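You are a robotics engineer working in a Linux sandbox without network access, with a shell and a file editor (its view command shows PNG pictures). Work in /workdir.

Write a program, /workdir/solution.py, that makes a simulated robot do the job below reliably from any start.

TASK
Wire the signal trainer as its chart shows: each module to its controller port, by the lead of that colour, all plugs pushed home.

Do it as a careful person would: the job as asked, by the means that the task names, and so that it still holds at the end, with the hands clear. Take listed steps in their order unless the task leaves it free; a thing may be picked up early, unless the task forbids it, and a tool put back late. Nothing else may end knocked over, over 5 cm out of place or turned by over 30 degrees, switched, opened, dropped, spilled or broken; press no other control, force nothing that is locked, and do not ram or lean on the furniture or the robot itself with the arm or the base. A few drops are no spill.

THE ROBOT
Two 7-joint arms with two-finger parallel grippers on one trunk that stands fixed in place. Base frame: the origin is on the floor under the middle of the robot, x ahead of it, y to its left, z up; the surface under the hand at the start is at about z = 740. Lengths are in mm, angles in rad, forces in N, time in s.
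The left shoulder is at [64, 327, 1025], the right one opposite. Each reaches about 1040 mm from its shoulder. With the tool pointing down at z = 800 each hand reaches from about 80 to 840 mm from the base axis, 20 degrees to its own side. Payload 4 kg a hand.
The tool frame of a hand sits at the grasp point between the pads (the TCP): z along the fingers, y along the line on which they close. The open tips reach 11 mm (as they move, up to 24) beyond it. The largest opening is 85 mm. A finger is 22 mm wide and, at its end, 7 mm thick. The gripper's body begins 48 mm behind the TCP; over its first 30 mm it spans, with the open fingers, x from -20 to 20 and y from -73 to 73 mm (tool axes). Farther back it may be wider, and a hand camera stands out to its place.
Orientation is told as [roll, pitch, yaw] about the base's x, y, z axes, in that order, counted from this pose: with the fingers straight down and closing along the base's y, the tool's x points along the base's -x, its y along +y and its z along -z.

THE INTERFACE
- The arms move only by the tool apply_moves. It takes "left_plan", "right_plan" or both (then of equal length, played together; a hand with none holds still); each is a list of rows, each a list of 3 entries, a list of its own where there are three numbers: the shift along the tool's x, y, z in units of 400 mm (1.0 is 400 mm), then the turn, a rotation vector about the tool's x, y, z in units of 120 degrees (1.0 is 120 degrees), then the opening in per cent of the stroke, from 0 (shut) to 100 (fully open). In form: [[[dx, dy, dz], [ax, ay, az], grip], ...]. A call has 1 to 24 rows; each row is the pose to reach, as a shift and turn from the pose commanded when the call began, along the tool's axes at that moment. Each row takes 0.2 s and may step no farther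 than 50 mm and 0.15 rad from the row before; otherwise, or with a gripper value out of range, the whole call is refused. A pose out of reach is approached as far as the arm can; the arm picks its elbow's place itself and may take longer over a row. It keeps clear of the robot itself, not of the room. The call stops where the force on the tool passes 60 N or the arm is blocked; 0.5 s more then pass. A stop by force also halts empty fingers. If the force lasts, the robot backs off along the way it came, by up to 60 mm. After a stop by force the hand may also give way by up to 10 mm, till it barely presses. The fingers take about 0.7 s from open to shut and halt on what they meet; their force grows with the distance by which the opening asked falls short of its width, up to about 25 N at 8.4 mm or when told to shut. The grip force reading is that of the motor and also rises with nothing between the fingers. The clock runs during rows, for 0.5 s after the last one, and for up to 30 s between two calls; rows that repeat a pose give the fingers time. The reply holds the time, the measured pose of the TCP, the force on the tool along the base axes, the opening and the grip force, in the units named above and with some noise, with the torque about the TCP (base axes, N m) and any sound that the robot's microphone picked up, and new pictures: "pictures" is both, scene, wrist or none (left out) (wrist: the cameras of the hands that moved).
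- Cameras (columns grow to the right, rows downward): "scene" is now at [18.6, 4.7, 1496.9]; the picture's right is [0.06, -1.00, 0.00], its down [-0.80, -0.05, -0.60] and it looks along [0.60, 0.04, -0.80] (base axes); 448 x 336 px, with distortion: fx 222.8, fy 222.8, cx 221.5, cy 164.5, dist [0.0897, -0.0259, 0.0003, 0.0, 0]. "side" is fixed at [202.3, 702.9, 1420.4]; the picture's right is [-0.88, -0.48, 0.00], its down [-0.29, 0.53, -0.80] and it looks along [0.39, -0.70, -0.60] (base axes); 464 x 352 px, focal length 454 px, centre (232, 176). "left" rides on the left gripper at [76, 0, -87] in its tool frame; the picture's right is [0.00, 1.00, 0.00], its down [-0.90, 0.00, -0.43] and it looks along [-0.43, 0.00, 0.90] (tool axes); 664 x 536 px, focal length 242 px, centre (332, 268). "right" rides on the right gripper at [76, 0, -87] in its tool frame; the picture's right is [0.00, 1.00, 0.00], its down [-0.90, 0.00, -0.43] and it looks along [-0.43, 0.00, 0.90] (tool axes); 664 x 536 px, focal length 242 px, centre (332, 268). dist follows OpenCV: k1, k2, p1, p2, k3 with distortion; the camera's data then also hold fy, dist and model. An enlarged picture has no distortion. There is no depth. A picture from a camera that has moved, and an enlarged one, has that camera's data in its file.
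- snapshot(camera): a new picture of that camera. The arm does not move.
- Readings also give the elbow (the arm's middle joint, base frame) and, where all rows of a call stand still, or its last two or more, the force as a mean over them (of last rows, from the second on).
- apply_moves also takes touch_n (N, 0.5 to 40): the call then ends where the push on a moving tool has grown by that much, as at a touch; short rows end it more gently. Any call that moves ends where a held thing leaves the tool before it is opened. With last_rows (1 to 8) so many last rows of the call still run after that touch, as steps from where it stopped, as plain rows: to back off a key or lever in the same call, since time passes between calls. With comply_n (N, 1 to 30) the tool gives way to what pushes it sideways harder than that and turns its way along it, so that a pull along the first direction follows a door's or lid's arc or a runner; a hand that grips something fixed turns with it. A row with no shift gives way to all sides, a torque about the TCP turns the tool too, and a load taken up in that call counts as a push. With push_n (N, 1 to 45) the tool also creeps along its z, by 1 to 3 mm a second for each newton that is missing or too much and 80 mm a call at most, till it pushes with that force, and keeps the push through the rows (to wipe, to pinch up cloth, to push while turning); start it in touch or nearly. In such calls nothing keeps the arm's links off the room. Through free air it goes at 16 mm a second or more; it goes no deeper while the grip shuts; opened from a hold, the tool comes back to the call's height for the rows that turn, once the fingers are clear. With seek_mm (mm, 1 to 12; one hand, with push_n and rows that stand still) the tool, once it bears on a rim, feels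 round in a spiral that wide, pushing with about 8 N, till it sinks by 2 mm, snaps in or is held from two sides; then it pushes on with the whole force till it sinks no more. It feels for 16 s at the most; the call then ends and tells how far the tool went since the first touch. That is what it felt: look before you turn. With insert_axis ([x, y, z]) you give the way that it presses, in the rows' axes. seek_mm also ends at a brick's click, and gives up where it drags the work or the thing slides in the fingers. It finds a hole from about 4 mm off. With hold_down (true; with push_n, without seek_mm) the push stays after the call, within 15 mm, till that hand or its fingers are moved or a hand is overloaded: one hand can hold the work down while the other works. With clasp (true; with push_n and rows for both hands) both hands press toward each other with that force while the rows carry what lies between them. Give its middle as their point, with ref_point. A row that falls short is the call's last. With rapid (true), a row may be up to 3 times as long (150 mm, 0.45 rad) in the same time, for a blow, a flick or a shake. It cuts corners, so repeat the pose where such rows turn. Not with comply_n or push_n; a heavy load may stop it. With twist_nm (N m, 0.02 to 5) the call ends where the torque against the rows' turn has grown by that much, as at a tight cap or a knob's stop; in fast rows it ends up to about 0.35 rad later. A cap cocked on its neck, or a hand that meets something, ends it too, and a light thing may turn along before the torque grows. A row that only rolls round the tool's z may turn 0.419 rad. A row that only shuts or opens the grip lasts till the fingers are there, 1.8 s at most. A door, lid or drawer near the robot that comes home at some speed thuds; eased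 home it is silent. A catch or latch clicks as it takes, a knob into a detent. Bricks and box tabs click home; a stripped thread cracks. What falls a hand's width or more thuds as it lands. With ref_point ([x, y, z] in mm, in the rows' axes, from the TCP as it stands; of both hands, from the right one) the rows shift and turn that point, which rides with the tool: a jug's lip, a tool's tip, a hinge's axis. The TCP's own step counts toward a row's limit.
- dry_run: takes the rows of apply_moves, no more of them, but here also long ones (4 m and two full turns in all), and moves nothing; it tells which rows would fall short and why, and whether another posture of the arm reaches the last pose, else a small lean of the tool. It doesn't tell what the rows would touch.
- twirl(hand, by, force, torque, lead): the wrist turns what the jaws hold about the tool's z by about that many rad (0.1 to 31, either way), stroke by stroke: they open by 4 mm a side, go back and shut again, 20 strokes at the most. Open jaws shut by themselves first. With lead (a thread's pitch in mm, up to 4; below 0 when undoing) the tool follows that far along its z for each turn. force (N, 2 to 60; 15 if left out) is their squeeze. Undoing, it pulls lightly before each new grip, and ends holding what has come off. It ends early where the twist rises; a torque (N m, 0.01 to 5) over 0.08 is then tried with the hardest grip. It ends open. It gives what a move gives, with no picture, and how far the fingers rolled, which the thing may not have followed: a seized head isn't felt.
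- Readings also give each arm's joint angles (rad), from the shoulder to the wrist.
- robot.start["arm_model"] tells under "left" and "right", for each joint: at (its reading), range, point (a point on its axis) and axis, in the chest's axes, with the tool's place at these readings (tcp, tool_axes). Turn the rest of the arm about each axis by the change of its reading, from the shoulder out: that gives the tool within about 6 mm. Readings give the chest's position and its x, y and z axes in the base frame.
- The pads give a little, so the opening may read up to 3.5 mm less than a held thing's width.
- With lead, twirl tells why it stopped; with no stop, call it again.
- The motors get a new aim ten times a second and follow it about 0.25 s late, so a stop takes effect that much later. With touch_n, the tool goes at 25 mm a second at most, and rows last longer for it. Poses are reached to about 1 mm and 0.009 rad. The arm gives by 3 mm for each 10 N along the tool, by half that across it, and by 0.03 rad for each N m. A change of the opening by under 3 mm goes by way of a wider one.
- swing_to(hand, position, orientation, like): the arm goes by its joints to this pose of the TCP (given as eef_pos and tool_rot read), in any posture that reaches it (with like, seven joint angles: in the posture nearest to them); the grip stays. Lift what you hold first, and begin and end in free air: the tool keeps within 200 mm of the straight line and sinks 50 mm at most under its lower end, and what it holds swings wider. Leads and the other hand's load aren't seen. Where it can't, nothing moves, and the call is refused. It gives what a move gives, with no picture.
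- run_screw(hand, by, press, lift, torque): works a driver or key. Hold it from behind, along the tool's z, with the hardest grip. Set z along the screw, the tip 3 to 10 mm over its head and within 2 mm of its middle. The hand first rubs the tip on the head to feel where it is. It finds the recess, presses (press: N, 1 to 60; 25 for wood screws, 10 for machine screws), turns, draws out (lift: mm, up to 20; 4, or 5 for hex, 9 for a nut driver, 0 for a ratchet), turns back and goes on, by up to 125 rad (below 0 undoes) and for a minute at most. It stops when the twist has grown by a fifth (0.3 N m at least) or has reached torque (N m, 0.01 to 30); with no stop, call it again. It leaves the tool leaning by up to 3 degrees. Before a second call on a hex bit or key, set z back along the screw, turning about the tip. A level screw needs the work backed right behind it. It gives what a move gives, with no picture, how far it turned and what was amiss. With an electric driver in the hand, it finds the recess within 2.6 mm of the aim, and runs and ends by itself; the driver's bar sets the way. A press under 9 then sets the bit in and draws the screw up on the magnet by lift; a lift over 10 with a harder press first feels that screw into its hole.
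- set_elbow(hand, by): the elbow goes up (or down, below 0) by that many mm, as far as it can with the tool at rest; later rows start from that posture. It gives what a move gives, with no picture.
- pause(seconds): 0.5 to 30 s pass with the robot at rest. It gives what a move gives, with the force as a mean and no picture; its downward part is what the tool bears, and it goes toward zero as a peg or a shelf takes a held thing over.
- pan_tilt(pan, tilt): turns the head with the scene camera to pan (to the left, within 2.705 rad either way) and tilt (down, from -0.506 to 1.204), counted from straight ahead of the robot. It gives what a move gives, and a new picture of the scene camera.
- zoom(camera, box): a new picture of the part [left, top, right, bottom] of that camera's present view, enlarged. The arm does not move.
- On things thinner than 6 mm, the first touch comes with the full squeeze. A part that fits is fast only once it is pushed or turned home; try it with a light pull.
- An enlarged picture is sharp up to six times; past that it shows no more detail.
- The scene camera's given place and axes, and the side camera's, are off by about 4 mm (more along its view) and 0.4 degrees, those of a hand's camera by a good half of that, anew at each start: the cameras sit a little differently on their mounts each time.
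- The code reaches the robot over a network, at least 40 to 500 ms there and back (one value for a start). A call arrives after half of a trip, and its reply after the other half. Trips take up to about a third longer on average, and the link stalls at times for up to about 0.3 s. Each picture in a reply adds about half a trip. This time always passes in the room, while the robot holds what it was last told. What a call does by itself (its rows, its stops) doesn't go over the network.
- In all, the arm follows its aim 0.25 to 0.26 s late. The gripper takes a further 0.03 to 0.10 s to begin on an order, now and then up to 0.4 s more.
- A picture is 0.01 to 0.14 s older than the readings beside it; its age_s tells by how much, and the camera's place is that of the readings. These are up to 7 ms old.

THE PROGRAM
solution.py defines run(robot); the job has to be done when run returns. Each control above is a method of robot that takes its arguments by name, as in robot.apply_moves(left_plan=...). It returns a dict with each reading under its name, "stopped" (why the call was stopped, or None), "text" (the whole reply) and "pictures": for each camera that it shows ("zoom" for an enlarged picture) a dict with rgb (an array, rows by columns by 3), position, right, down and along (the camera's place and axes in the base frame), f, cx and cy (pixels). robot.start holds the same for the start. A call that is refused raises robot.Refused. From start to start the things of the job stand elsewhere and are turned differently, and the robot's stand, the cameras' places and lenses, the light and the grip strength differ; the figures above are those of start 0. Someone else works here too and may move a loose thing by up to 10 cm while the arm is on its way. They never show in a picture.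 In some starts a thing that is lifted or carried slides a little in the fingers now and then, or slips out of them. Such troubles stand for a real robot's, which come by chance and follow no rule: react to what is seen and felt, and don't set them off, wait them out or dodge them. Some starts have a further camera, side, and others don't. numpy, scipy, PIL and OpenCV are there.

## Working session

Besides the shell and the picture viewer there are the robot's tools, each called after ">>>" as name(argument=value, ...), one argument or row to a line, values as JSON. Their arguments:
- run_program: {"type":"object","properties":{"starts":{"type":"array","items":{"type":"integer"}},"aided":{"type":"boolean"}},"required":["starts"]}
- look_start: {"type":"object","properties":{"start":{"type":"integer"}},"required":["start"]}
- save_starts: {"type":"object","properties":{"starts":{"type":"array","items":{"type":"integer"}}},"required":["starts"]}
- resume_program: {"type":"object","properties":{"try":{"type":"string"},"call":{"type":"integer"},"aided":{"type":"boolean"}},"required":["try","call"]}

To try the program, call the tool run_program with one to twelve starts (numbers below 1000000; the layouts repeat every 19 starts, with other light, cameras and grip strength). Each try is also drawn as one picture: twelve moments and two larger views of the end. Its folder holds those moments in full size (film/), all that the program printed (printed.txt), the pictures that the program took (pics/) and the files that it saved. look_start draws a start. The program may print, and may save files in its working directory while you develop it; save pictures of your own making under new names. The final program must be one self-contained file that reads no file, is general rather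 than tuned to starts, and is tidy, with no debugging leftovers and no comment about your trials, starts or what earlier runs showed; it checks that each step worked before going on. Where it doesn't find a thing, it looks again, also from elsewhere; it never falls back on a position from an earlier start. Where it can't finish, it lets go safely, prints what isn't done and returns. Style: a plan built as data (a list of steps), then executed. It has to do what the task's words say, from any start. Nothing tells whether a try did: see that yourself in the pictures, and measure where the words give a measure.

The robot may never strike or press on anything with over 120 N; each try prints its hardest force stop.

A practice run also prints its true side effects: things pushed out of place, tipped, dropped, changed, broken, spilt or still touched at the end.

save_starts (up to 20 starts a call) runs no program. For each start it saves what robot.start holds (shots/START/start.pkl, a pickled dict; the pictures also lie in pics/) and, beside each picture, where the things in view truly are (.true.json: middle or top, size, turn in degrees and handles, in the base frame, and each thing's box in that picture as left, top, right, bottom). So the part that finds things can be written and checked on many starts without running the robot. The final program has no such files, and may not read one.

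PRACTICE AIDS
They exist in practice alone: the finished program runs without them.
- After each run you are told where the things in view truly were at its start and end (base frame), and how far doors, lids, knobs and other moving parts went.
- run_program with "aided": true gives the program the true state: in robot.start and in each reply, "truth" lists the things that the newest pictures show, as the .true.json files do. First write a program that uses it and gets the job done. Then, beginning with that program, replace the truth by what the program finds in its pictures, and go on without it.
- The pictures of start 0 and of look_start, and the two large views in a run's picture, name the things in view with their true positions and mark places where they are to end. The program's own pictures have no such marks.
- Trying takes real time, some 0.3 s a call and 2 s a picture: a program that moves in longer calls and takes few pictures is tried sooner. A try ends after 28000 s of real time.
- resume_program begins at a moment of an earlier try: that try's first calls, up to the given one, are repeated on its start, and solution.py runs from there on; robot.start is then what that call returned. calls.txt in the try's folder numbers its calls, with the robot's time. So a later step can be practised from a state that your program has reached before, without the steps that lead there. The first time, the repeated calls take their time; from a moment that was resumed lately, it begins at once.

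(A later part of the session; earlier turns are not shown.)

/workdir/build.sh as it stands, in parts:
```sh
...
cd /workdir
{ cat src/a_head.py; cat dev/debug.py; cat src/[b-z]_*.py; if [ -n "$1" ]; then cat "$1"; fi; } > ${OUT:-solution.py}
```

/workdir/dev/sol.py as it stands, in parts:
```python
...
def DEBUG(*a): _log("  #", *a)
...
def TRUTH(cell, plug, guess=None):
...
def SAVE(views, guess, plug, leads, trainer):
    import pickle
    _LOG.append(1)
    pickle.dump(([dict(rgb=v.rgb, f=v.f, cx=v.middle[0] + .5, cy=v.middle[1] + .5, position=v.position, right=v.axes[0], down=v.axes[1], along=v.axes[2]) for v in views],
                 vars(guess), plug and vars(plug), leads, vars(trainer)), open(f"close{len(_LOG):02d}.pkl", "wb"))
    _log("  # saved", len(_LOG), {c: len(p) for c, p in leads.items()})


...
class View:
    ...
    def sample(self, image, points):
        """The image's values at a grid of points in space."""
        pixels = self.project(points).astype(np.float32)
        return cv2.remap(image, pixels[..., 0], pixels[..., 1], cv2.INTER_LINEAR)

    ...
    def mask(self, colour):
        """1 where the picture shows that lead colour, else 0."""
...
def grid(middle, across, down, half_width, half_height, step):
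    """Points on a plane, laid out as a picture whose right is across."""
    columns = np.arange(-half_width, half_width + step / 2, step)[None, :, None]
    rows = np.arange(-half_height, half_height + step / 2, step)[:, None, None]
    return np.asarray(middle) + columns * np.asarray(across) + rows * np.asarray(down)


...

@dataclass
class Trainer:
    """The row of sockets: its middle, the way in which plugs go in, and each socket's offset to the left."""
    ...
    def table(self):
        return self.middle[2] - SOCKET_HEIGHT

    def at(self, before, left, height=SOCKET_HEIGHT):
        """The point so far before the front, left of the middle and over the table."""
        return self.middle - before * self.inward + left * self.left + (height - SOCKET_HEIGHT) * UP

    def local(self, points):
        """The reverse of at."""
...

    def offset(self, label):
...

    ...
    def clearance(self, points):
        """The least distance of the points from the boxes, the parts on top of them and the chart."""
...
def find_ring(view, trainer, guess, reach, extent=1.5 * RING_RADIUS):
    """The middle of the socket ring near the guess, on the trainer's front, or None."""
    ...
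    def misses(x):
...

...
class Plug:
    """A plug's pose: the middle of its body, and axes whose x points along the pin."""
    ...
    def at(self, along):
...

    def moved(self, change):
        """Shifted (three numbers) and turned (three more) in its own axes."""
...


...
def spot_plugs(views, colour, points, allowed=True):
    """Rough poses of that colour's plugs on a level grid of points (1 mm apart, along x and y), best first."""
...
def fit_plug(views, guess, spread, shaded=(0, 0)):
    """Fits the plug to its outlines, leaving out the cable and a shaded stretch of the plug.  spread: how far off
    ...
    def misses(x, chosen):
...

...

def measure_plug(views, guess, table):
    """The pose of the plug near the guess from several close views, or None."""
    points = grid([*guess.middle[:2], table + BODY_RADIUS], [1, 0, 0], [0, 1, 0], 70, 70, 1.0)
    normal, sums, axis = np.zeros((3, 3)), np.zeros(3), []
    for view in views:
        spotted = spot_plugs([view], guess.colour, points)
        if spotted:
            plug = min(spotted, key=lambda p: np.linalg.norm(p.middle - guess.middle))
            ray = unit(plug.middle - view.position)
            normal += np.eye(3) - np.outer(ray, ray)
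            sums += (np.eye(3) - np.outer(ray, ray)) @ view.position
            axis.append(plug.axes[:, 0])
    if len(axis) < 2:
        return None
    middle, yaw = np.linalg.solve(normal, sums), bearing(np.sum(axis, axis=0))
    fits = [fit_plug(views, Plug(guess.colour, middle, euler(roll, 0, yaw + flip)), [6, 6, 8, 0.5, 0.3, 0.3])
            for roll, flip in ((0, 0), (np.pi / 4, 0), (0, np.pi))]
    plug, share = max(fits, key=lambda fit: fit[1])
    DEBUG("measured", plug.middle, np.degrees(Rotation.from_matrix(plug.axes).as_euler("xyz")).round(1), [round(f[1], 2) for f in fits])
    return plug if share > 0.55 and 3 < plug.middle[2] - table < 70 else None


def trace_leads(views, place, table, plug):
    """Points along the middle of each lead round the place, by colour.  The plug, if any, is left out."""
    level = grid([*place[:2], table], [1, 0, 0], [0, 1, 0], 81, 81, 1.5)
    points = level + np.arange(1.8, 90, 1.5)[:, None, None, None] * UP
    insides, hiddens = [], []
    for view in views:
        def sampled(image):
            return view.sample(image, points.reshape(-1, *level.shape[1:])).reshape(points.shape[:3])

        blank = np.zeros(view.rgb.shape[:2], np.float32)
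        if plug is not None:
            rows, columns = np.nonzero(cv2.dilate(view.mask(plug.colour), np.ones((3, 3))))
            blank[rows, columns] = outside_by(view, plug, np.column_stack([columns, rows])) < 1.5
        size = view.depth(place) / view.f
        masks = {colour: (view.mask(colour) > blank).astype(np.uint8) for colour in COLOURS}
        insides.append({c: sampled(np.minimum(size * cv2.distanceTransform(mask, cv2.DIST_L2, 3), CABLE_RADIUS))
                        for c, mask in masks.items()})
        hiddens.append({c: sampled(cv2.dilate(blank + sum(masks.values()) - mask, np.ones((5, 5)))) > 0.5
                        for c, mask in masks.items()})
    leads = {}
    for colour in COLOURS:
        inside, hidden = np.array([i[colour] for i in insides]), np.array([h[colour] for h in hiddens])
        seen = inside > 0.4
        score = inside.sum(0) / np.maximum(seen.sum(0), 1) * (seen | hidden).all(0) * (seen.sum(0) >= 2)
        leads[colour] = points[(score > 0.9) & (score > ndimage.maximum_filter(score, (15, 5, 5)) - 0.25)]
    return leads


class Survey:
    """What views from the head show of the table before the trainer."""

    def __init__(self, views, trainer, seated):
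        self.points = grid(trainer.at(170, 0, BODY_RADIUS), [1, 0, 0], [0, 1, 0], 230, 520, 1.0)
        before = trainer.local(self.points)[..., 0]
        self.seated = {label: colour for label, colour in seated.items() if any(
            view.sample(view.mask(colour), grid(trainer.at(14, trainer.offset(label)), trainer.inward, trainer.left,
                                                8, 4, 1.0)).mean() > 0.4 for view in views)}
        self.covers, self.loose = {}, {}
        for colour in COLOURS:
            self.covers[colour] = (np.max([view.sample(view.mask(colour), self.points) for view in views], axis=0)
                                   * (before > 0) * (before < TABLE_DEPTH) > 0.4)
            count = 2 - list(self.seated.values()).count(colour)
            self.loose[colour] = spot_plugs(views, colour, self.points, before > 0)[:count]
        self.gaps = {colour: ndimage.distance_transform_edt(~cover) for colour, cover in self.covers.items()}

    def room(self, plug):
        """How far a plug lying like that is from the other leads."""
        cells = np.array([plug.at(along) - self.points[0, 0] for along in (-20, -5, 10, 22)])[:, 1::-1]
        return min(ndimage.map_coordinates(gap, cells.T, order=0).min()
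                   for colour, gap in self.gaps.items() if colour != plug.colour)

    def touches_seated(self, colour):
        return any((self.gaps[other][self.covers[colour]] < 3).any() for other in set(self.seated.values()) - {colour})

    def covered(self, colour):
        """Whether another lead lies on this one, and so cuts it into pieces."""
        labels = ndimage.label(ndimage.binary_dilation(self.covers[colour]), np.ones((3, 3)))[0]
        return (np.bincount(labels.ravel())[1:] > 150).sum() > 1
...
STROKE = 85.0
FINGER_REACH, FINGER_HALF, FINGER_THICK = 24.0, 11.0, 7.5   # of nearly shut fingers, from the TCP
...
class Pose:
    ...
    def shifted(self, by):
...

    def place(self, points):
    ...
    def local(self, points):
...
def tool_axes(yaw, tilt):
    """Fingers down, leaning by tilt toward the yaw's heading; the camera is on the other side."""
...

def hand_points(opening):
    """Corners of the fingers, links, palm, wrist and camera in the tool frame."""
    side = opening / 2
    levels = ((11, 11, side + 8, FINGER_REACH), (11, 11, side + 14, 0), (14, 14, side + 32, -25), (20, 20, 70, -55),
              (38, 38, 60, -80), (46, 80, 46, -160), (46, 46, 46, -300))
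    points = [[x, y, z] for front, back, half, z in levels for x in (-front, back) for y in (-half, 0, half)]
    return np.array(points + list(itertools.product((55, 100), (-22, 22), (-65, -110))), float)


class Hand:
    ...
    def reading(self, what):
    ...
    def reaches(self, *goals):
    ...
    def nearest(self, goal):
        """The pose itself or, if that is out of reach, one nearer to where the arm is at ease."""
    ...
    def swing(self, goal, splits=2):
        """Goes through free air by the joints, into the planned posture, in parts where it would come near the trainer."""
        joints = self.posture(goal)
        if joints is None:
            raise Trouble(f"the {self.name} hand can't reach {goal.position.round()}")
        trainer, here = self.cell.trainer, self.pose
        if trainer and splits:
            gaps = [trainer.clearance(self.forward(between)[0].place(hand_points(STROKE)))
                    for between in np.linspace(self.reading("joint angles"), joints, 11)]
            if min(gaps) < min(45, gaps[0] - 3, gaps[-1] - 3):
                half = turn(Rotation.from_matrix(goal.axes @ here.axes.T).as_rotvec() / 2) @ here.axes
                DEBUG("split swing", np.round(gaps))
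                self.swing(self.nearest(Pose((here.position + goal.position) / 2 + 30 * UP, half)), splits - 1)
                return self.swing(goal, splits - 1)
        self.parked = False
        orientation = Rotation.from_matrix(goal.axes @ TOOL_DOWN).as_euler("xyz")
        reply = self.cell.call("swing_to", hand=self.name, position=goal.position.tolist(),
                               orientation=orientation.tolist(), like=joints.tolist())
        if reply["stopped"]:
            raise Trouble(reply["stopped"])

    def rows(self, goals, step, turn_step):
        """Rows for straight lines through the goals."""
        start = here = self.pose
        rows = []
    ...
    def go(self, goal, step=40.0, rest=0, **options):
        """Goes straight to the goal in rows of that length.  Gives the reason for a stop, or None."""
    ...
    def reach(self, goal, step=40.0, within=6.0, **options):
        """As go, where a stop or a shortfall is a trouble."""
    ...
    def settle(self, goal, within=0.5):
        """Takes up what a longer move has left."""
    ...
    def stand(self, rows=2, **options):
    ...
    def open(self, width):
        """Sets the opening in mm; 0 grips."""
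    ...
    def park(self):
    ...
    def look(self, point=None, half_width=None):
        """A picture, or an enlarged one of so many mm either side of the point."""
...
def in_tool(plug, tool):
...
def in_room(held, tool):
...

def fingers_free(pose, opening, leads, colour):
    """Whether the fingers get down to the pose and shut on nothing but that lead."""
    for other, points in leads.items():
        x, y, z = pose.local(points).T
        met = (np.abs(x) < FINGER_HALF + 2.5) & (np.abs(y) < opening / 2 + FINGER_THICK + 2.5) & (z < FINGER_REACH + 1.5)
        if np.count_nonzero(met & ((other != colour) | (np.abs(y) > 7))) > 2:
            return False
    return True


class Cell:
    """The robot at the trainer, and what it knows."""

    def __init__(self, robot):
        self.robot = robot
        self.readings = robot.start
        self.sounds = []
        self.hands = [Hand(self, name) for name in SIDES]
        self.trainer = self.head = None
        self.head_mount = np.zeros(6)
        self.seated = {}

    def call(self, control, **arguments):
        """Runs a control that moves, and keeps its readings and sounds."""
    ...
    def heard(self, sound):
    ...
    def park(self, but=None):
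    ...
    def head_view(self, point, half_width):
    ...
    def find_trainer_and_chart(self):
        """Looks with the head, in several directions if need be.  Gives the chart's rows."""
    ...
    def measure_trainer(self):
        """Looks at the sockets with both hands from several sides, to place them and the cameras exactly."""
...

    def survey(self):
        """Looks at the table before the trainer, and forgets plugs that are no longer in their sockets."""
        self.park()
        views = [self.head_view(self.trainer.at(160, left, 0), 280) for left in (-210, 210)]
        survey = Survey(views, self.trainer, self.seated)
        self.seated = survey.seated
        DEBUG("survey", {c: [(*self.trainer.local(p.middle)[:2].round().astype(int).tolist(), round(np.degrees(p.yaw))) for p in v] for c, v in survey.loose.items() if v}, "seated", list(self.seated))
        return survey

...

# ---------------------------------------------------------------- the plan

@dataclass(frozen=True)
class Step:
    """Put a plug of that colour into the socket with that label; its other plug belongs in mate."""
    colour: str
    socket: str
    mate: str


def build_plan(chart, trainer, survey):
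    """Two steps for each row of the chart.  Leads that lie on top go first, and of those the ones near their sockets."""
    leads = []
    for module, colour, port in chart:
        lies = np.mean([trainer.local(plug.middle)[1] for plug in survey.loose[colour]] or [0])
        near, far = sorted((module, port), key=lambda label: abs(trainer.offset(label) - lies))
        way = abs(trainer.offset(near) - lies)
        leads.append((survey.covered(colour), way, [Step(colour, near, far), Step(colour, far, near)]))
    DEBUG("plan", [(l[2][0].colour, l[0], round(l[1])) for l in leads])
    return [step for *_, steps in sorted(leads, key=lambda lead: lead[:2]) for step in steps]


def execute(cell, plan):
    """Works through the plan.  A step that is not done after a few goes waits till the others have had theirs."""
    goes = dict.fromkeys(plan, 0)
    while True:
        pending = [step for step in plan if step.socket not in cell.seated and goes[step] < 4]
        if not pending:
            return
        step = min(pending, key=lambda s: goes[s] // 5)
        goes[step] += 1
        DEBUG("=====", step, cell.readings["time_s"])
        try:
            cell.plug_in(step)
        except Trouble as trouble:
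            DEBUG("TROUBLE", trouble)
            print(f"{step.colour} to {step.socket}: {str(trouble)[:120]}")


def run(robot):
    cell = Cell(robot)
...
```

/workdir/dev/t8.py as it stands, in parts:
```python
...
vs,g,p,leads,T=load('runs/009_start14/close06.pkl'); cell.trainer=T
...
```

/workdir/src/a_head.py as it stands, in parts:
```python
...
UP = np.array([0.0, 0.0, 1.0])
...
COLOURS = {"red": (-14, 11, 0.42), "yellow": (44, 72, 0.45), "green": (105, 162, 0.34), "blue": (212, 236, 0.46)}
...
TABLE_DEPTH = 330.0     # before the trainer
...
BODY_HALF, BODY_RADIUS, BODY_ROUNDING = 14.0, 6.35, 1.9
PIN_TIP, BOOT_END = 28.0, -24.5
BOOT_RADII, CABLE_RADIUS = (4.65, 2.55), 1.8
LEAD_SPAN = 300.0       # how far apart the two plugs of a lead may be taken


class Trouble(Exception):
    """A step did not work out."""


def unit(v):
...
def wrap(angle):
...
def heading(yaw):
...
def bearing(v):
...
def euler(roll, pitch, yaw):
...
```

```bash
cd /workdir && python3 - <<'E'
def sub(path, old, new):
    s=open(path).read()
    assert s.count(old)==1,(path,old,s.count(old))
    open(path,'w').write(s.replace(old,new))
c='src/c_plug.py'
sub(c,'''    fits = [fit_plug(views, Plug(guess.colour, middle, euler(roll, 0, yaw + flip)), [6, 6, 8, 0.5, 0.3, 0.3])
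            for roll, flip in ((0, 0), (np.pi / 4, 0), (0, np.pi))]
    plug, share = max(fits, key=lambda fit: fit[1])
    DEBUG("measured", plug.middle, np.degrees(Rotation.from_matrix(plug.axes).as_euler("xyz")).round(1), [round(f[1], 2) for f in fits])
    return plug if share > 0.55 and 3 < plug.middle[2] - table < 70 else None
''','''    guesses = [Plug(guess.colour, middle, euler(roll, 0, yaw + flip)) for roll, flip in ((0, 0), (0.8, 0), (0, np.pi))]
    plug, share = best_fit(views, guesses, [6, 6, 8, 0.5, 0.3, 0.3])
    return plug if share > 0.6 and 2 < plug.middle[2] - table < 100 else None
''')
sub(c,'''def measure_plug(''','''def best_fit(views, guesses, spread, shaded=(0, 0)):
    """The best of the fits from several guesses.  A later one has to be clearly better."""
    best = (guesses[0], 0.0)
    for guess in guesses:
        fit = fit_plug(views, guess, spread, shaded)
        if fit[1] > best[1] + 0.04:
            best = fit
        if best[1] > 0.95:
            break
    DEBUG("fit", best[0].middle, np.degrees(Rotation.from_matrix(best[0].axes).as_euler("xyz")).round(1), round(best[1], 2))
    return best


def measure_plug(''')
sub(c,'''        seen = inside > 0.4
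        score = inside.sum(0) / np.maximum(seen.sum(0), 1) * (seen | hidden).all(0) * (seen.sum(0) >= 2)
''','''        seen = inside > 0.4
        possible = (seen | hidden).all(0) & (seen.sum(0) >= 2) & ndimage.maximum_filter(seen.all(0), (9, 17, 17))
        score = inside.sum(0) / np.maximum(seen.sum(0), 1) * possible
''')
sub(c,'''    """What views from the head show of the table before the trainer."""
''','''    """What views from above show of the table before the trainer."""
''')
sub(c,'''        self.points = grid(trainer.at(170, 0, BODY_RADIUS), [1, 0, 0], [0, 1, 0], 230, 520, 1.0)
        before = trainer.local(self.points)[..., 0]
        self.seated = {label: colour for label, colour in seated.items() if any(
            view.sample(view.mask(colour), grid(trainer.at(14, trainer.offset(label)), trainer.inward, trainer.left,
                                                8, 4, 1.0)).mean() > 0.4 for view in views)}
        self.covers, self.loose = {}, {}
        for colour in COLOURS:
            self.covers[colour] = (np.max([view.sample(view.mask(colour), self.points) for view in views], axis=0)
                                   * (before > 0) * (before < TABLE_DEPTH) > 0.4)
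            count = 2 - list(self.seated.values()).count(colour)
            self.loose[colour] = spot_plugs(views, colour, self.points, before > 0)[:count]
''','''        self.points = grid(trainer.at(170, 0, BODY_RADIUS), [1, 0, 0], [0, 1, 0], 230, 540, 1.0)
        self.before = trainer.local(self.points)[..., 0]
        self.seated_colours = set(seated.values())
        self.covers, self.loose = {}, {}
        for colour in COLOURS:
            cover = np.max([view.sample(view.mask(colour), self.points) for view in views], axis=0)
            self.covers[colour] = (cover > 0.4) & (self.before > 0) & (self.before < TABLE_DEPTH)
            count = 2 - list(seated.values()).count(colour)
            self.loose[colour] = spot_plugs(views, colour, self.points, self.before > 0)[:count] if count else []
''')
sub(c,'''for other in set(self.seated.values()) - {colour})''','''for other in self.seated_colours - {colour})''')
open(c,'a').write('''
    def far_end(self, colour, start):
        """Stands in for a plug that is not to be seen: the bit of its cable that is farthest from the start."""
        points = self.points[self.covers[colour] & (self.before > 50) & (self.before < TABLE_DEPTH - 30)]
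        if len(points) < 60:
            return []
        end = points[np.linalg.norm(points - start, axis=1).argmax()]
        return [Plug(colour, end, euler(0, 0, bearing(end - start)))]
''')

d='src/d_hand.py'
sub(d,'''            if min(gaps) < min(45, gaps[0] - 3, gaps[-1] - 3):''','''            if min(gaps) < min(35, 0.7 * gaps[0], 0.7 * gaps[-1]):''')
sub(d,'''        reply = self.cell.call("swing_to", hand=self.name, position=goal.position.tolist(),
                               orientation=orientation.tolist(), like=joints.tolist())
        if reply["stopped"]:
''','''        try:
            reply = self.cell.call("swing_to", hand=self.name, position=goal.position.tolist(),
                                   orientation=orientation.tolist(), like=joints.tolist())
        except Trouble as refusal:
            DEBUG("swing", refusal)
            return self.reach(goal, within=30)
        if reply["stopped"]:
''')
sub(d,'''def hand_points(opening):
    """Corners of the fingers, links, palm, wrist and camera in the tool frame."""
    side = opening / 2
    levels = ((11, 11, side + 8, FINGER_REACH), (11, 11, side + 14, 0), (14, 14, side + 32, -25), (20, 20, 70, -55),
              (38, 38, 60, -80), (46, 80, 46, -160), (46, 46, 46, -300))
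    points = [[x, y, z] for front, back, half, z in levels for x in (-front, back) for y in (-half, 0, half)]
    return np.array(points + list(itertools.product((55, 100), (-22, 22), (-65, -110))), float)
''','''def hand_sections(opening):
    """Cuts through the wrist, palm, links and fingers: z, and the extent to the front, the back and either side."""
    side = opening / 2
    return np.array([(-300, 46, 46, 46), (-160, 46, 80, 46), (-80, 38, 38, 60), (-55, 20, 20, 70),
                     (-25, 14, 14, side + 32), (0, 11, 11, side + 14), (FINGER_REACH, 11, 11, side + 8)])


def hand_points(opening):
    """Corners of the hand and its camera in the tool frame."""
    points = [[x, y, z] for z, front, back, half in hand_sections(opening) for x in (-front, back) for y in (-half, 0, half)]
    return np.array(points + list(itertools.product((55, 100), (-22, 22), (-65, -110))), float)


def hand_meets(pose, opening, points, margin):
    """Whether the hand, coming down along its fingers, would meet one of the points."""
    x, y, z = pose.local(points).T
    levels, *extents = hand_sections(opening).T
    front, back, half = (np.interp(z, levels, extent) + margin for extent in extents)
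    return bool(((-front < x) & (x < back) & (np.abs(y) < half) & (z < FINGER_REACH + margin)).any())


def fingers_free(pose, opening, leads, colour):
    """Whether the fingers get down to the pose and shut on nothing but the lead of that colour."""
    for other, points in leads.items():
        x, y, z = pose.local(points).T
        met = (np.abs(x) < FINGER_HALF + 2.5) & (np.abs(y) < opening / 2 + FINGER_THICK + 2.5)
        if np.count_nonzero(met & (-35 < z) & (z < FINGER_REACH + 1.5) & ((other != colour) | (np.abs(y) > 7))) > 2:
            return False
    return True
''')

e='src/e_cell.py'
s=open(e).read()
i=s.index('def fingers_free'); j=s.index('class Cell')
s=s[:i]+s[j:]
s=s.replace('''@dataclass
class Grasp:''','''@dataclass(frozen=True)
class Target:
    """A socket for a plug of that colour, and the one for the lead's other plug."""
    colour: str
    socket: str
    mate: str


@dataclass
class Grasp:''')
s=s.replace('''        self.seated = {}
''','''        self.seated = {}        # the colour of the plug in each socket
        self.checked = set()    # sockets whose plug was seen to be home since a lead was last moved
        self.misses = []        # where the fingers failed to get hold since then
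''')
s=s[:s.index('    def survey')]
s+='''    def survey(self, by_hand=False):
        """Looks at the table before the trainer, and forgets plugs that are no longer in their sockets."""
        trainer = self.trainer
        self.park()
        views = [self.head_view(trainer.at(160, left, 0), 290) for left in (-220, 220)]
        for label, colour in list(self.seated.items()):
            body = grid(trainer.at(14, trainer.offset(label)), trainer.inward, trainer.left, 8, 4, 1.0)
            if max(view.sample(view.mask(colour), body).mean() for view in views) < 0.25:
                del self.seated[label]
        if by_hand:
            views = []
            for hand in self.hands:
                hand.swing(hand.nearest(Pose(trainer.at(150, hand.side * 190, 260), tool_axes(trainer.yaw, -0.1))))
                hand.open(STROKE)
                views.append(hand.look())
                hand.park()
        survey = Survey(views, trainer, self.seated)
        DEBUG("survey", {c: [(*self.trainer.local(p.middle)[:2].round().astype(int).tolist(), round(np.degrees(p.yaw))) for p in v] for c, v in survey.loose.items() if v}, "seated", len(self.seated))
        return survey

    def look_closely(self, hands, point, yaw):
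        """Three enlarged pictures of the point from above, from different sides, by one of the hands."""
        for turned, height, hand, tilt in itertools.product((yaw, 0.0, 0.7, -0.7), (125, 165, 210), hands, (0.2, 0.0)):
            axes = tool_axes(turned, tilt)
            goals = [Pose(point + height * UP + forward * heading(turned) + left * axes[:, 1], axes)
                     for forward, left in ((-25, 42), (-25, -42), (35, 0))]
            if (all(self.trainer.clearance(goal.place(hand_points(STROKE))) > 15 for goal in goals)
                    and hand.reaches(goals[0].shifted(30 * UP), *goals)):
                break
        else:
            raise Trouble("no hand can look at the plug")
        self.park(but=hand)
        hand.grip = 100.0
        hand.swing(goals[0].shifted(30 * UP))
        views = []
        for goal in goals:
            hand.reach(goal, within=25, rest=1)
            views.append(hand.look(point, 85))
        return views

    # ------------------------------------------------------------ choosing

    def hands_for(self, plug, label):
        """Both hands, first the one on whose side the plug and the socket are."""
        leftness = plug.middle[1] + self.trainer.socket(label)[1] + 200 * wrap(plug.yaw)
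        return sorted(self.hands, key=lambda hand: -hand.side * leftness)

    def tool_over(self, point, yaw, tilt, lowest=1.0):
        """The tool with the point between its fingertips, which stay so far over the table."""
        axes = tool_axes(yaw, tilt)
        pose = Pose(point - 15.0 * axes[:, 2], axes)
        tips = pose.place([[x, 0, FINGER_REACH] for x in (-FINGER_HALF, FINGER_HALF)])[:, 2].min()
        return pose.shifted(axes[:, 2] * max(0.0, self.trainer.table + lowest - tips) / axes[2, 2])

    def socket_pose(self, held, label):
        """Where the tool is when the pin of a plug held like that (tool frame) is level at the socket's mouth."""
        pin = held.axes[:, 0]
        axes = tool_axes(self.trainer.yaw, np.arctan2(pin[2], -pin[0]))
        return Pose(self.trainer.socket(label) - axes @ held.at(PIN_TIP), axes)

    def has_room(self, pose, opening, but=None):
        """Whether the hand keeps clear of the trainer, of the plugs in it and of places where it has failed."""
        plugs = [self.trainer.at(before, self.trainer.offset(label))
                 for label in self.seated if label != but for before in (7, 20, 33)]
        return (self.trainer.clearance(pose.place(hand_points(opening))) > 2
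                and not hand_meets(pose, opening, np.reshape(plugs, (-1, 3)), BODY_RADIUS + 1)
                and all(np.linalg.norm(pose.position - miss) > 7 for miss in self.misses))

    def can_plug_in(self, hand, held, label):
        mouth, inward = self.socket_pose(held, label), self.trainer.inward
        home = mouth.shifted(PIN_LENGTH * inward)
        return (self.trainer.clearance(home.place(hand_points(26))) > 0.5
                and hand.reaches(home.shifted(10 * UP + 3 * inward), mouth.shifted(50 * (UP - inward))))

    def plugging_grasp(self, plug, label, leads):
        """A free grasp on the plug with which one hand can go on to plug it in, or None."""
        if abs(plug.pitch) > 0.6:
            return None
        for colour, points in leads.items():
            along, aside, over = ((points - plug.middle) @ euler(0, -plug.pitch, plug.yaw)).T
            on_top = (along > 0) & (along < PIN_TIP) & (np.abs(aside) < 5) & (over > 0)
            if colour != plug.colour and np.count_nonzero(on_top) > 4:
                return None
        able = {}
        for lowest, opening, along, tilt in itertools.product((1.0, 5.5), (24.0, 18.0), (-4, -1, -9), (0.2, 0.1, 0.35, 0.03)):
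            pose = self.tool_over(plug.at(along), plug.yaw, tilt + plug.pitch, lowest)
            if (pose.local(plug.at(along))[2] < FINGER_REACH + 0.7 and fingers_free(pose, opening, leads, plug.colour)
                    and self.has_room(pose, opening, but=label)):
                for hand in self.hands_for(plug, label):
                    if (hand, along, tilt) not in able:
                        able[hand, along, tilt] = (able.get((hand, -4, tilt), True) and hand.reaches(pose, pose.shifted(30 * UP))
                                                   and self.can_plug_in(hand, in_tool(plug, pose), label))
                    if able[hand, along, tilt]:
                        if leads: DEBUG("grasp", hand.name, lowest, opening, along, tilt)
                        return Grasp(hand, pose, opening, 2 * BODY_RADIUS)
        return None

    def moving_grasps(self, guess, plug, leads, hands):
        """Free grasps on the plug or on the cable behind it, good enough to move it, the nearest to it first."""
        holds = [(plug.at(along), plug.yaw, 2 * BODY_RADIUS) for along in (-4, 6, -13, 14)] if plug else []
        cable = leads[guess.colour]
        last = boot = plug.at(BOOT_END) if plug else guess.middle
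        away = np.linalg.norm((cable - boot)[:, :2], axis=1)
        for distance in range(4, 70, 8):
            ring = cable[np.abs(away - distance) < 2]
            if len(ring):
                last = ring[np.linalg.norm(ring - last, axis=1).argmin()]
                bit = cable[np.linalg.norm(cable - last, axis=1) < 9]
                if len(bit) > 5:
                    along = np.linalg.svd((bit - bit.mean(0))[:, :2], full_matrices=False)[2][0]
                    holds.append((bit.mean(0), bearing(along * np.sign(along @ (boot - last)[:2])), 2 * CABLE_RADIUS))
        for point, yaw, width in holds:
            for flip, hand in itertools.product((0, np.pi), hands):
                for lowest, play, tilt in itertools.product((0.7, 5.5), (12.0, 7.0), (0.0, 0.2, -0.2)):
                    pose = self.tool_over(point, yaw + flip, tilt, lowest)
                    if (pose.local(point)[2] < FINGER_REACH - 0.5 and fingers_free(pose, width + play, leads, guess.colour)
                            and self.has_room(pose, width + play) and hand.reaches(pose, pose.shifted(30 * UP))):
                        yield Grasp(hand, pose, width + play, width)
                        break

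    def resting_pose(self, hand, plug, tool, target, survey):
        """Where to take the tool to lay the plug on a clear spot from which it can be plugged in, or None."""
        trainer, spots = self.trainer, []
        socket, mate = trainer.offset(target.socket), trainer.offset(target.mate)
        for before, left, yaw in itertools.product(range(90, 250, 25), range(-325, 330, 25), (0, 0.5, -0.5, 1.0, -1.0)):
            spot = Plug(plug.colour, trainer.at(before, left, BODY_RADIUS), euler(0, 0, trainer.yaw + yaw))
            shift = np.linalg.norm(spot.middle - plug.middle)
            cost = 0.08 * shift + 8 * abs(yaw) - 2 * min(survey.room(spot), 32)
            if target.mate in self.seated:
                aside = left - mate
                span = np.hypot(aside, before - 50)
                natural = np.sign(aside) * span / 190
                cost += 12 * abs(yaw - natural) + 25 * (aside * (socket - mate) < 0) + 100 * (abs(aside) < 60)
                if span > 240:
                    continue
            if shift > 35:
                spots.append((cost, spot))
        lift = trainer.table + FINGER_REACH + 4 + FINGER_HALF * abs(tool.axes[2, 0]) - tool.position[2]
        for _, spot in sorted(spots, key=lambda s: s[0])[:600:2]:
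            spin = euler(0, 0, spot.yaw - plug.yaw)
            pose = Pose(spot.middle * [1, 1, 0] + spin @ (tool.position - plug.middle * [1, 1, 0]) + lift * UP, spin @ tool.axes)
            yaws = [wrap(bearing(p.axes[:, 1]) - np.pi / 2 - hand.side * 1.1) for p in (tool, pose)]
            if (abs(yaws[1] - yaws[0]) < 3.0 and self.has_room(pose, 30) and hand.reaches(pose)
                    and self.plugging_grasp(spot, target.socket, {})):
                DEBUG("rest", trainer.local(spot.middle), np.degrees(spot.yaw), survey.room(spot))
                return pose
        return None

    def must_draw_clear(self, plug, target, survey):
        """Whether just carrying the lead's first plug to its socket would tangle, twist or drag the lead."""
        trainer = self.trainer
        if target.mate in self.seated:
            return False
        other = max(survey.loose[plug.colour] + [plug], key=lambda p: np.linalg.norm(p.middle - plug.middle))
        side = np.sign(trainer.offset(target.socket) - trainer.offset(target.mate)) * trainer.left
        socket = trainer.socket(target.socket)
        return (survey.touches_seated(plug.colour) or np.linalg.norm(socket - other.middle) > LEAD_SPAN
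                or min((plug.middle - other.middle) @ side, (socket - other.middle) @ side) < 35)

    def landing(self, hand, target, survey):
        """Where the tool lets the dangling plug down: over a clear spot, best between the two sockets.  With its cost."""
        trainer, spots = self.trainer, []
        socket = trainer.offset(target.socket)
        side = np.sign(trainer.offset(target.mate) - socket)
        for before, aside in itertools.product((130, 160, 190, 220), (-160, -120, -80, 80, 120, 160, 200, 230)):
            spot = Plug(target.colour, trainer.at(before, socket + side * aside, BODY_RADIUS), euler(0, 0, trainer.yaw))
            if abs(socket + side * aside) < 300:
                spots.append((0.05 * (before + abs(aside)) + 25 * (aside < 0) + max(0, 45 - survey.room(spot)), spot))
        poses = [(cost, Pose(spot.middle + 70 * trainer.inward + 380 * UP, tool_axes(trainer.yaw, tilt)))
                 for cost, spot in sorted(spots, key=lambda s: s[0]) for tilt in (0.2, 0.4, 0.0)]
        return next((choice for choice in poses if hand.reaches(choice[1])), (100.0, poses[0][1]))

    def effort(self, guess, target, survey):
        """How much trouble it will be, by the rough look of it, to put that plug into that socket."""
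        grasp = self.plugging_grasp(guess, target.socket, {})
        effort = 0.03 * np.linalg.norm(guess.middle - self.trainer.socket(target.socket)) + 30 * (survey.room(guess) < 6)
        if grasp is None:
            return effort + 200
        if self.must_draw_clear(guess, target, survey):
            effort += 10 + self.landing(grasp.hand, target, survey)[0]
        return effort

    # ------------------------------------------------------------ handling

    def take(self, grasp):
        """Goes down to the grasp, feeling its way, and grips.  Gives the tool's pose as the fingers shut."""
        hand, pose, back = grasp.hand, grasp.pose, -grasp.pose.axes[:, 2]
        self.misses.append(pose.position)
        self.park(but=hand)
        hover = hand.nearest(pose.shifted(125 * UP))
        if np.linalg.norm(hand.pose.position - hover.position) > 150 or np.trace(hand.pose.axes.T @ hover.axes) < 2.7:
            hand.swing(hover)
        hand.grip = 100 * grasp.opening / STROKE
        hand.reach(hover, within=25)
        hand.reach(pose.shifted(65 * back), 30, within=25)
        hand.reach(pose.shifted(18 * back), 12, rest=1)
        hand.settle(pose.shifted(18 * back))
        if hand.go(pose, 2.0, touch_n=4):
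            DEBUG("touched", hand.pose.position - pose.position)
            if (hand.pose.position - pose.position) @ back > 4.5:
                raise Trouble("something lies under the fingers")
            hand.go(hand.pose.shifted(0.7 * back), 2.0)
        tool = hand.pose
        width = hand.open(0)
        DEBUG("gripped", width, hand.pose.position - pose.position, hand.force)
        if not grasp.width / 2 - 0.5 < width < grasp.width + 5:
            raise Trouble(f"the fingers closed to {width} mm")
        self.misses.clear()
        return tool

    def carry(self, hand, goal, step=15.0, **options):
        """Carries what the hand holds to the pose, or as near as it reaches."""
        self.checked.clear()
        hand.reach(hand.nearest(goal), step, within=80, **options)
        if hand.reading("width") < 1.0:
            raise Trouble("the lead has slipped out of the fingers")

    def lay_down(self, hand, pose):
        self.carry(hand, Pose(np.append(hand.pose.position[:2], self.trainer.table + 110), hand.pose.axes), 10)
        self.carry(hand, pose.shifted(85 * UP))
        hand.reach(pose.shifted(25 * UP), 10, within=25)
        hand.go(pose, 3.0, touch_n=3)

    def let_go(self, hand):
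        """Opens, and goes up and away from the trainer."""
        if not hand.parked:
            hand.open(max(hand.reading("width") + 11 * (hand.grip == 0), 18))
            tool = hand.pose.shifted(-35 * hand.pose.axes[:, 2])
            hand.go(tool, 10)
            tool.position[2] = max(tool.position[2], self.trainer.table + 200)
            hand.go(hand.nearest(tool.shifted(-40 * self.trainer.inward)), 30)

    def draw_clear(self, hand, target, survey):
        """Lifts the whole lead off the table, out of the others, and lays its far end down near the socket."""
        trainer, over = self.trainer, self.landing(hand, target, survey)[1]
        DEBUG("landing", trainer.local(over.position) + [70, 0, 0])
        left = np.clip(trainer.local(hand.pose.position)[1], -240, 240)
        self.carry(hand, Pose(trainer.at(100, left, 430), over.axes), 20, touch_n=6)
        self.carry(hand, over.shifted(40 * UP), 15)
        self.carry(hand, over.shifted(-70 * UP), 10)
        self.carry(hand, over.shifted(-220 * UP - 80 * trainer.inward), 12)

    def aim(self, hand, held, label):
        """Looks at the plug in the fingers, which may have slid, and at the socket before it.  Gives the tool's
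        pose with the pin at the socket's mouth."""
        trainer, tool, socket = self.trainer, hand.pose, self.trainer.socket(label)
        guess = in_room(held, tool)
        view = hand.look(guess.at(8), 38)
        view.least_chroma = 0.05
        guesses = [guess.moved(np.array([slide, 0, 0, roll, 0, 0])) for slide in (0, -6, 6) for roll in (0, 0.5, -0.5)]
        plug, share = best_fit([view], guesses, [3.0, 1.0, 1.0, 0.1, 0.03, 0.01], shaded=(-12, 15))
        ring = find_ring(view, trainer, socket, 5, extent=5)
        seen = in_tool(plug, tool)
        DEBUG("held", held.middle, seen.middle, "tip shift", seen.at(PIN_TIP) - held.at(PIN_TIP), round(share, 2), "ring", None if ring is None else ring - socket)
        TRUTH(self, plug, guess)
        strip = grid(guess.at(10), guess.axes[:, 0], guess.axes[:, 1], 20, 6, 0.5)
        if sum(view.sample(view.mask(colour), strip).mean() for colour in COLOURS if colour != held.colour) > 0.08:
            raise Trouble("another lead is caught on the plug")
        if share < 0.6 or not self.can_plug_in(hand, seen, label):
            raise Trouble("the plug sits badly in the fingers")
        axes = self.socket_pose(seen, label).axes if abs(plug.pitch) > 0.12 else tool.axes
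        if ring is None:
            seen.middle[1] -= seen.at(PIN_TIP)[1]
        else:
            socket = socket + trainer.left * ((ring - socket) @ trainer.left)
        return Pose(socket - axes @ seen.at(PIN_TIP), axes)

    def push_home(self, hand, mouth):
        """Pushes the plug in till it bears, feeling for the hole if the pin misses it, and eases off again."""
        inward = self.trainer.inward
        self.sounds.clear()
        sought = False
        for _ in range(10):
            depth, push = (hand.pose.position - mouth.position) @ inward, -hand.force @ inward
            DEBUG("pushed", hand.pose.position - mouth.position, hand.force, self.sounds)
            if push > 9 and depth < 5 and not sought:
                hand.stand(3, push_n=15, seek_mm=6, insert_axis=(hand.pose.axes.T @ inward).tolist())
                DEBUG("sought", hand.pose.position - mouth.position, hand.force, self.sounds)
                sought = True
            elif push > (12.5 if self.heard("snap") else 19):
                break
            else:
                more = 5.5 - min(depth, 0) if depth < 1 else np.clip(PIN_LENGTH - depth + (15 - push) / 4, 1.3, 6)
                if hand.go(hand.pose.shifted(more * inward), 1.0, rest=2):
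                    break
        for _ in range(5):
            if -hand.force @ inward > 4:
                hand.go(hand.pose.shifted(hand.force / 6), 1.0, rest=2)
        DEBUG("eased", hand.pose.position - mouth.position, hand.force, self.sounds)

    def put_in(self, grasp, plug, target, survey):
        """Takes the plug and plugs it in.  Where that fails, the plug is laid down again."""
        hand, inward, held = grasp.hand, self.trainer.inward, None
        draw_clear = self.must_draw_clear(plug, target, survey)
        try:
            held = squared(in_tool(plug, self.take(grasp)))
            mouth = self.socket_pose(held, target.socket)
            self.carry(hand, hand.pose.shifted(80 * UP), 10)
            if draw_clear:
                self.draw_clear(hand, target, survey)
            self.carry(hand, mouth.shifted(50 * (UP - inward)))
            hand.reach(mouth.shifted(-10 * inward), 10, rest=1)
            mouth = self.aim(hand, held, target.socket)
            hand.settle(mouth.shifted(-3 * inward), 0.4)
            DEBUG("aim", hand.pose.position - mouth.position)
            self.push_home(hand, mouth)
            if not self.heard("snap") or self.heard("pop"):
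                raise Trouble("the plug did not snap in")
            self.seated[target.socket] = target.colour
        except Trouble as trouble:
            DEBUG("failed", trouble, hand.reading("width"))
            if held and hand.reading("width") > 3:
                self.give_up(hand, held, target, survey)
            raise
        finally:
            self.let_go(hand)

    def give_up(self, hand, held, target, survey):
        """Draws the plug back from the trainer and lays it down."""
        if self.trainer.local(hand.pose.position)[0] < 55:
            hand.go(hand.pose.shifted(-25 * self.trainer.inward), 3.0)
        pose = self.resting_pose(hand, in_room(held, hand.pose), hand.pose, target, survey)
        if pose is not None:
            self.lay_down(hand, pose)

    def set_aside(self, guess, plug, leads, target, survey):
        """Moves a plug that can't be plugged in from where it lies to a clear spot.  Tells whether it did."""
        for grasp in itertools.islice(self.moving_grasps(guess, plug, leads, self.hands_for(guess, target.socket)), 8):
            pose = self.resting_pose(grasp.hand, plug or guess, grasp.pose, target, survey)
            if pose is not None:
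                DEBUG("set aside", grasp.hand.name, grasp.width, grasp.opening, grasp.pose.position - guess.middle)
                try:
                    self.take(grasp)
                    self.lay_down(grasp.hand, pose)
                finally:
                    self.let_go(grasp.hand)
                return True
        return False

    # ------------------------------------------------------------ the steps

    def connect(self, colour, sockets):
        """One go at a lead: plugs in one of its plugs, or else moves one to where that can be done."""
        survey = self.survey()
        if not survey.loose[colour]:
            survey = self.survey(by_hand=True)
        targets = [Target(colour, a, b) for a, b in (sockets, sockets[::-1]) if a not in self.seated]
        guesses = survey.loose[colour] or survey.far_end(colour, self.trainer.socket(targets[0].mate))
        options = sorted(itertools.product(range(len(guesses)), targets),
                         key=lambda option: self.effort(guesses[option[0]], option[1], survey))
        sights = {}
        for i, target in options:
            guess = guesses[i]
            if i not in sights:
                rough = self.plugging_grasp(guess, target.socket, {})
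                hands = [rough.hand] if rough else []
                views = self.look_closely(hands + self.hands_for(guess, target.socket), guess.middle, guess.yaw)
                plug = measure_plug(views, guess, self.trainer.table)
                if plug: TRUTH(self, plug)
                sights[i] = (plug, trace_leads(views, guess.middle, self.trainer.table, plug))
                SAVE(views, guess, *sights[i], self.trainer)
            plug, leads = sights[i]
            grasp = plug and self.plugging_grasp(plug, target.socket, leads)
            if grasp:
                DEBUG("target", target, self.trainer.local(plug.middle))
                return self.put_in(grasp, plug, target, survey)
        if not any(self.set_aside(guesses[i], *sights[i], target, survey) for i, target in options):
            raise Trouble("no plug of it can be taken hold of")

    def check(self, colour, sockets):
        """Looks closely whether a plug is still home, and pushes it home again if it is not."""
        trainer, (label,) = self.trainer, sockets
        home = Plug(colour, trainer.at(BODY_HALF, trainer.offset(label)), euler(0, 0, trainer.yaw))
        views = self.look_closely(self.hands_for(home, label), home.middle, trainer.yaw)
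        guesses = [home.moved(np.array([-out, 0, 0, roll, 0, 0])) for out in (0, 7) for roll in (0, 0.8)]
        plug, share = best_fit(views, guesses, [5, 1.5, 1.5, 0.5, 0.04, 0.04])
        DEBUG("check", label, plug.middle - home.middle, round(share, 2))
        TRUTH(self, plug)
        if share < 0.6 or np.linalg.norm(np.cross(plug.middle - home.middle, trainer.inward)) > 6:
            self.survey()
            raise Trouble("the plug is not to be seen in its socket")
        if (home.middle - plug.middle) @ trainer.inward < 2.0:
            self.checked.add(label)
            return
        grasp = self.plugging_grasp(plug, label, trace_leads(views, home.middle, trainer.table, plug))
        if grasp is None:
            raise Trouble("the plug stands out and can't be taken hold of")
        try:
            held = squared(in_tool(plug, self.take(grasp)))
            self.push_home(grasp.hand, self.socket_pose(held, label))
        finally:
            self.let_go(grasp.hand)
'''
s=s.replace('''class Cell:''','''def squared(held):
    """A plug in the tool frame, as the fingers turn and centre it when they shut."""
    pin = unit(held.axes[:, 0] * [1, 0, 1])
    return Plug(held.colour, held.middle * [1, 0, 1], np.array([pin, [0, 1, 0], np.cross(pin, [0, 1, 0])]).T)


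class Cell:''')
open(e,'w').write(s)
sub('src/a_head.py','PIN_TIP, BOOT_END = 28.0, -24.5\n','PIN_TIP, PIN_LENGTH, BOOT_END = 28.0, 14.0, -24.5\n')
sub('src/a_head.py','LEAD_SPAN = 300.0       # how far apart the two plugs of a lead may be taken','LEAD_SPAN = 290.0       # how far one plug may be taken from the other without dragging it')
open('src/f_plan.py','w').write('''

# ---------------------------------------------------------------- the plan

@dataclass(frozen=True)
class Step:
    """action is "connect" (the lead of that colour into both sockets) or "check" (its plug is home in one)."""
    action: str
    colour: str
    sockets: tuple

    def __str__(self):
        return f"{self.action} the {self.colour} lead at {' and '.join(self.sockets)}"

    def done(self, cell):
        return set(self.sockets) <= set(cell.seated) & (cell.checked if self.action == "check" else set(self.sockets))

    def ready(self, cell):
        return self.action == "connect" or set(self.sockets) <= set(cell.seated)


def build_plan(chart, trainer, survey):
    """Connects the leads, first those that lie on top and near their sockets; then checks each plug."""
    def lateness(step):
        lies = np.mean([trainer.local(plug.middle)[1] for plug in survey.loose[step.colour]] or [0])
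        return survey.covered(step.colour), abs(np.mean([trainer.offset(label) for label in step.sockets]) - lies)

    connects = [Step("connect", colour, (module, port)) for module, colour, port in chart]
    checks = [Step("check", step.colour, (label,)) for step in connects for label in step.sockets]
    DEBUG("plan", [(s.colour, *lateness(s)) for s in sorted(connects, key=lateness)])
    return sorted(connects, key=lateness) + sorted(checks, key=lambda step: trainer.offset(step.sockets[0]))


def execute(cell, plan):
    """Goes through the plan in rounds.  A step that does not work out in one round is taken up in the next."""
    for _ in range(ROUNDS):
        for step in plan:
            for _ in range(GOES[step.action]):
                if step.done(cell) or not step.ready(cell):
                    break
                DEBUG("=====", step, cell.readings["time_s"])
                try:
                    getattr(cell, step.action)(step.colour, step.sockets)
                except (Trouble, ValueError, IndexError, cv2.error) as trouble:
                    DEBUG("TROUBLE", trouble, __import__("traceback").format_exc() if not isinstance(trouble, Trouble) else "")
                    print(f"trouble, {step}: {str(trouble).split(';')[0]}")
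        cell.survey()
        if all(step.done(cell) for step in plan):
            break


def run(robot):
    cell, plan = Cell(robot), None
    try:
        chart = cell.find_trainer_and_chart()
        cell.measure_trainer()
        plan = build_plan(chart, cell.trainer, cell.survey())
        execute(cell, plan)
    except Trouble as trouble:
        print(f"stopped: {trouble}")
    undone = ["the wiring"] if plan is None else [str(step) for step in plan if not step.done(cell)]
    print("not done: " + "; ".join(undone) if undone else "all leads are connected and all plugs are home")
''')
sub('src/a_head.py','''

class Trouble''','''
ROUNDS, GOES = 3, {"connect": 7, "check": 2}    # how often the plan, and a step in one round, is gone at


class Trouble''')
E
sed -n 1,50p src/a_head.py; OUT=dev/sol.py ./build.sh; ./py dev/t8.py; rm -f log.txt
```

```text
"""Wire the signal trainer as its chart shows.

The head camera finds the sockets and reads their labels and the chart.  From that a plan is built, one step
for each plug, and executed.  Every step looks at the leads anew, measures its plug with a hand camera, grips
it, checks it in the fingers, pushes it home and tries it with a light pull.  Lengths are in mm, angles in rad.
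"""
import itertools
from dataclasses import dataclass

import cv2
import numpy as np
from scipy import ndimage
from scipy.optimize import least_squares, linear_sum_assignment, lsq_linear
from scipy.spatial.transform import Rotation

UP = np.array([0.0, 0.0, 1.0])
SIDES = {"left": 1, "right": -1}
MODULES = ("BUTTON", "SENSOR", "LAMP", "VALVE")
PORTS = ("IN A", "IN B", "OUT A", "OUT B")
# Hue range in degrees and least saturation of each lead.
COLOURS = {"red": (-14, 11, 0.42), "yellow": (44, 72, 0.45), "green": (105, 162, 0.34), "blue": (212, 236, 0.46)}

TABLE_Z = 740.0         # roughly; the sockets' measured height refines it
TABLE_DEPTH = 330.0     # before the trainer
SOCKET_HEIGHT = 45.0    # over the table
RING_RADIUS, HOLE_RADIUS = 7.5, 2.8
# A plug along its axis, from the middle of its square body toward the pin.
BODY_HALF, BODY_RADIUS, BODY_ROUNDING = 14.0, 6.35, 1.9
PIN_TIP, PIN_LENGTH, BOOT_END = 28.0, 14.0, -24.5
BOOT_RADII, CABLE_RADIUS = (4.65, 2.55), 1.8
LEAD_SPAN = 290.0       # how far one plug may be taken from the other without dragging it

ROUNDS, GOES = 3, {"connect": 7, "check": 2}    # how often the plan, and a step in one round, is gone at


class Trouble(Exception):
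    """A step did not work out."""


def unit(v):
    return np.asarray(v, float) / np.linalg.norm(v)


def wrap(angle):
    return (angle + np.pi) % (2 * np.pi) - np.pi


def heading(yaw):
    return np.array([np.cos(yaw), np.sin(yaw), 0.0])

0.2 [('left', True, True, False), ('right', True, True, True)] True True [ 0.   -0.   18.67]
0.1 [('left', True, True, False), ('right', True, True, True)] True True [ 0.   -0.   17.68]
0.35 [('left', True, True, False), ('right', True, True, True)] True True [ 0.  -0.  20.1]
0.03 [('left', True, True, False), ('right', True, True, True)] True True [ 0.    0.   16.95]
red []
yellow [[  3.5  -3.7 -60.5]
 [  4.9  -3.2 -62.1]
 [  6.2  -2.8 -63.7]]
green []
blue []
Grasp(hand=<sol.Hand object at 0x7fd1a7364690>, pose=Pose(position=array([ 363.36, -204.06,  765.85]), axes=array([[-0.27,  0.96,  0.06],
       [ 0.93,  0.28, -0.22],
       [-0.23,  0.  , -0.97]])), opening=24.0, width=12.7)
```

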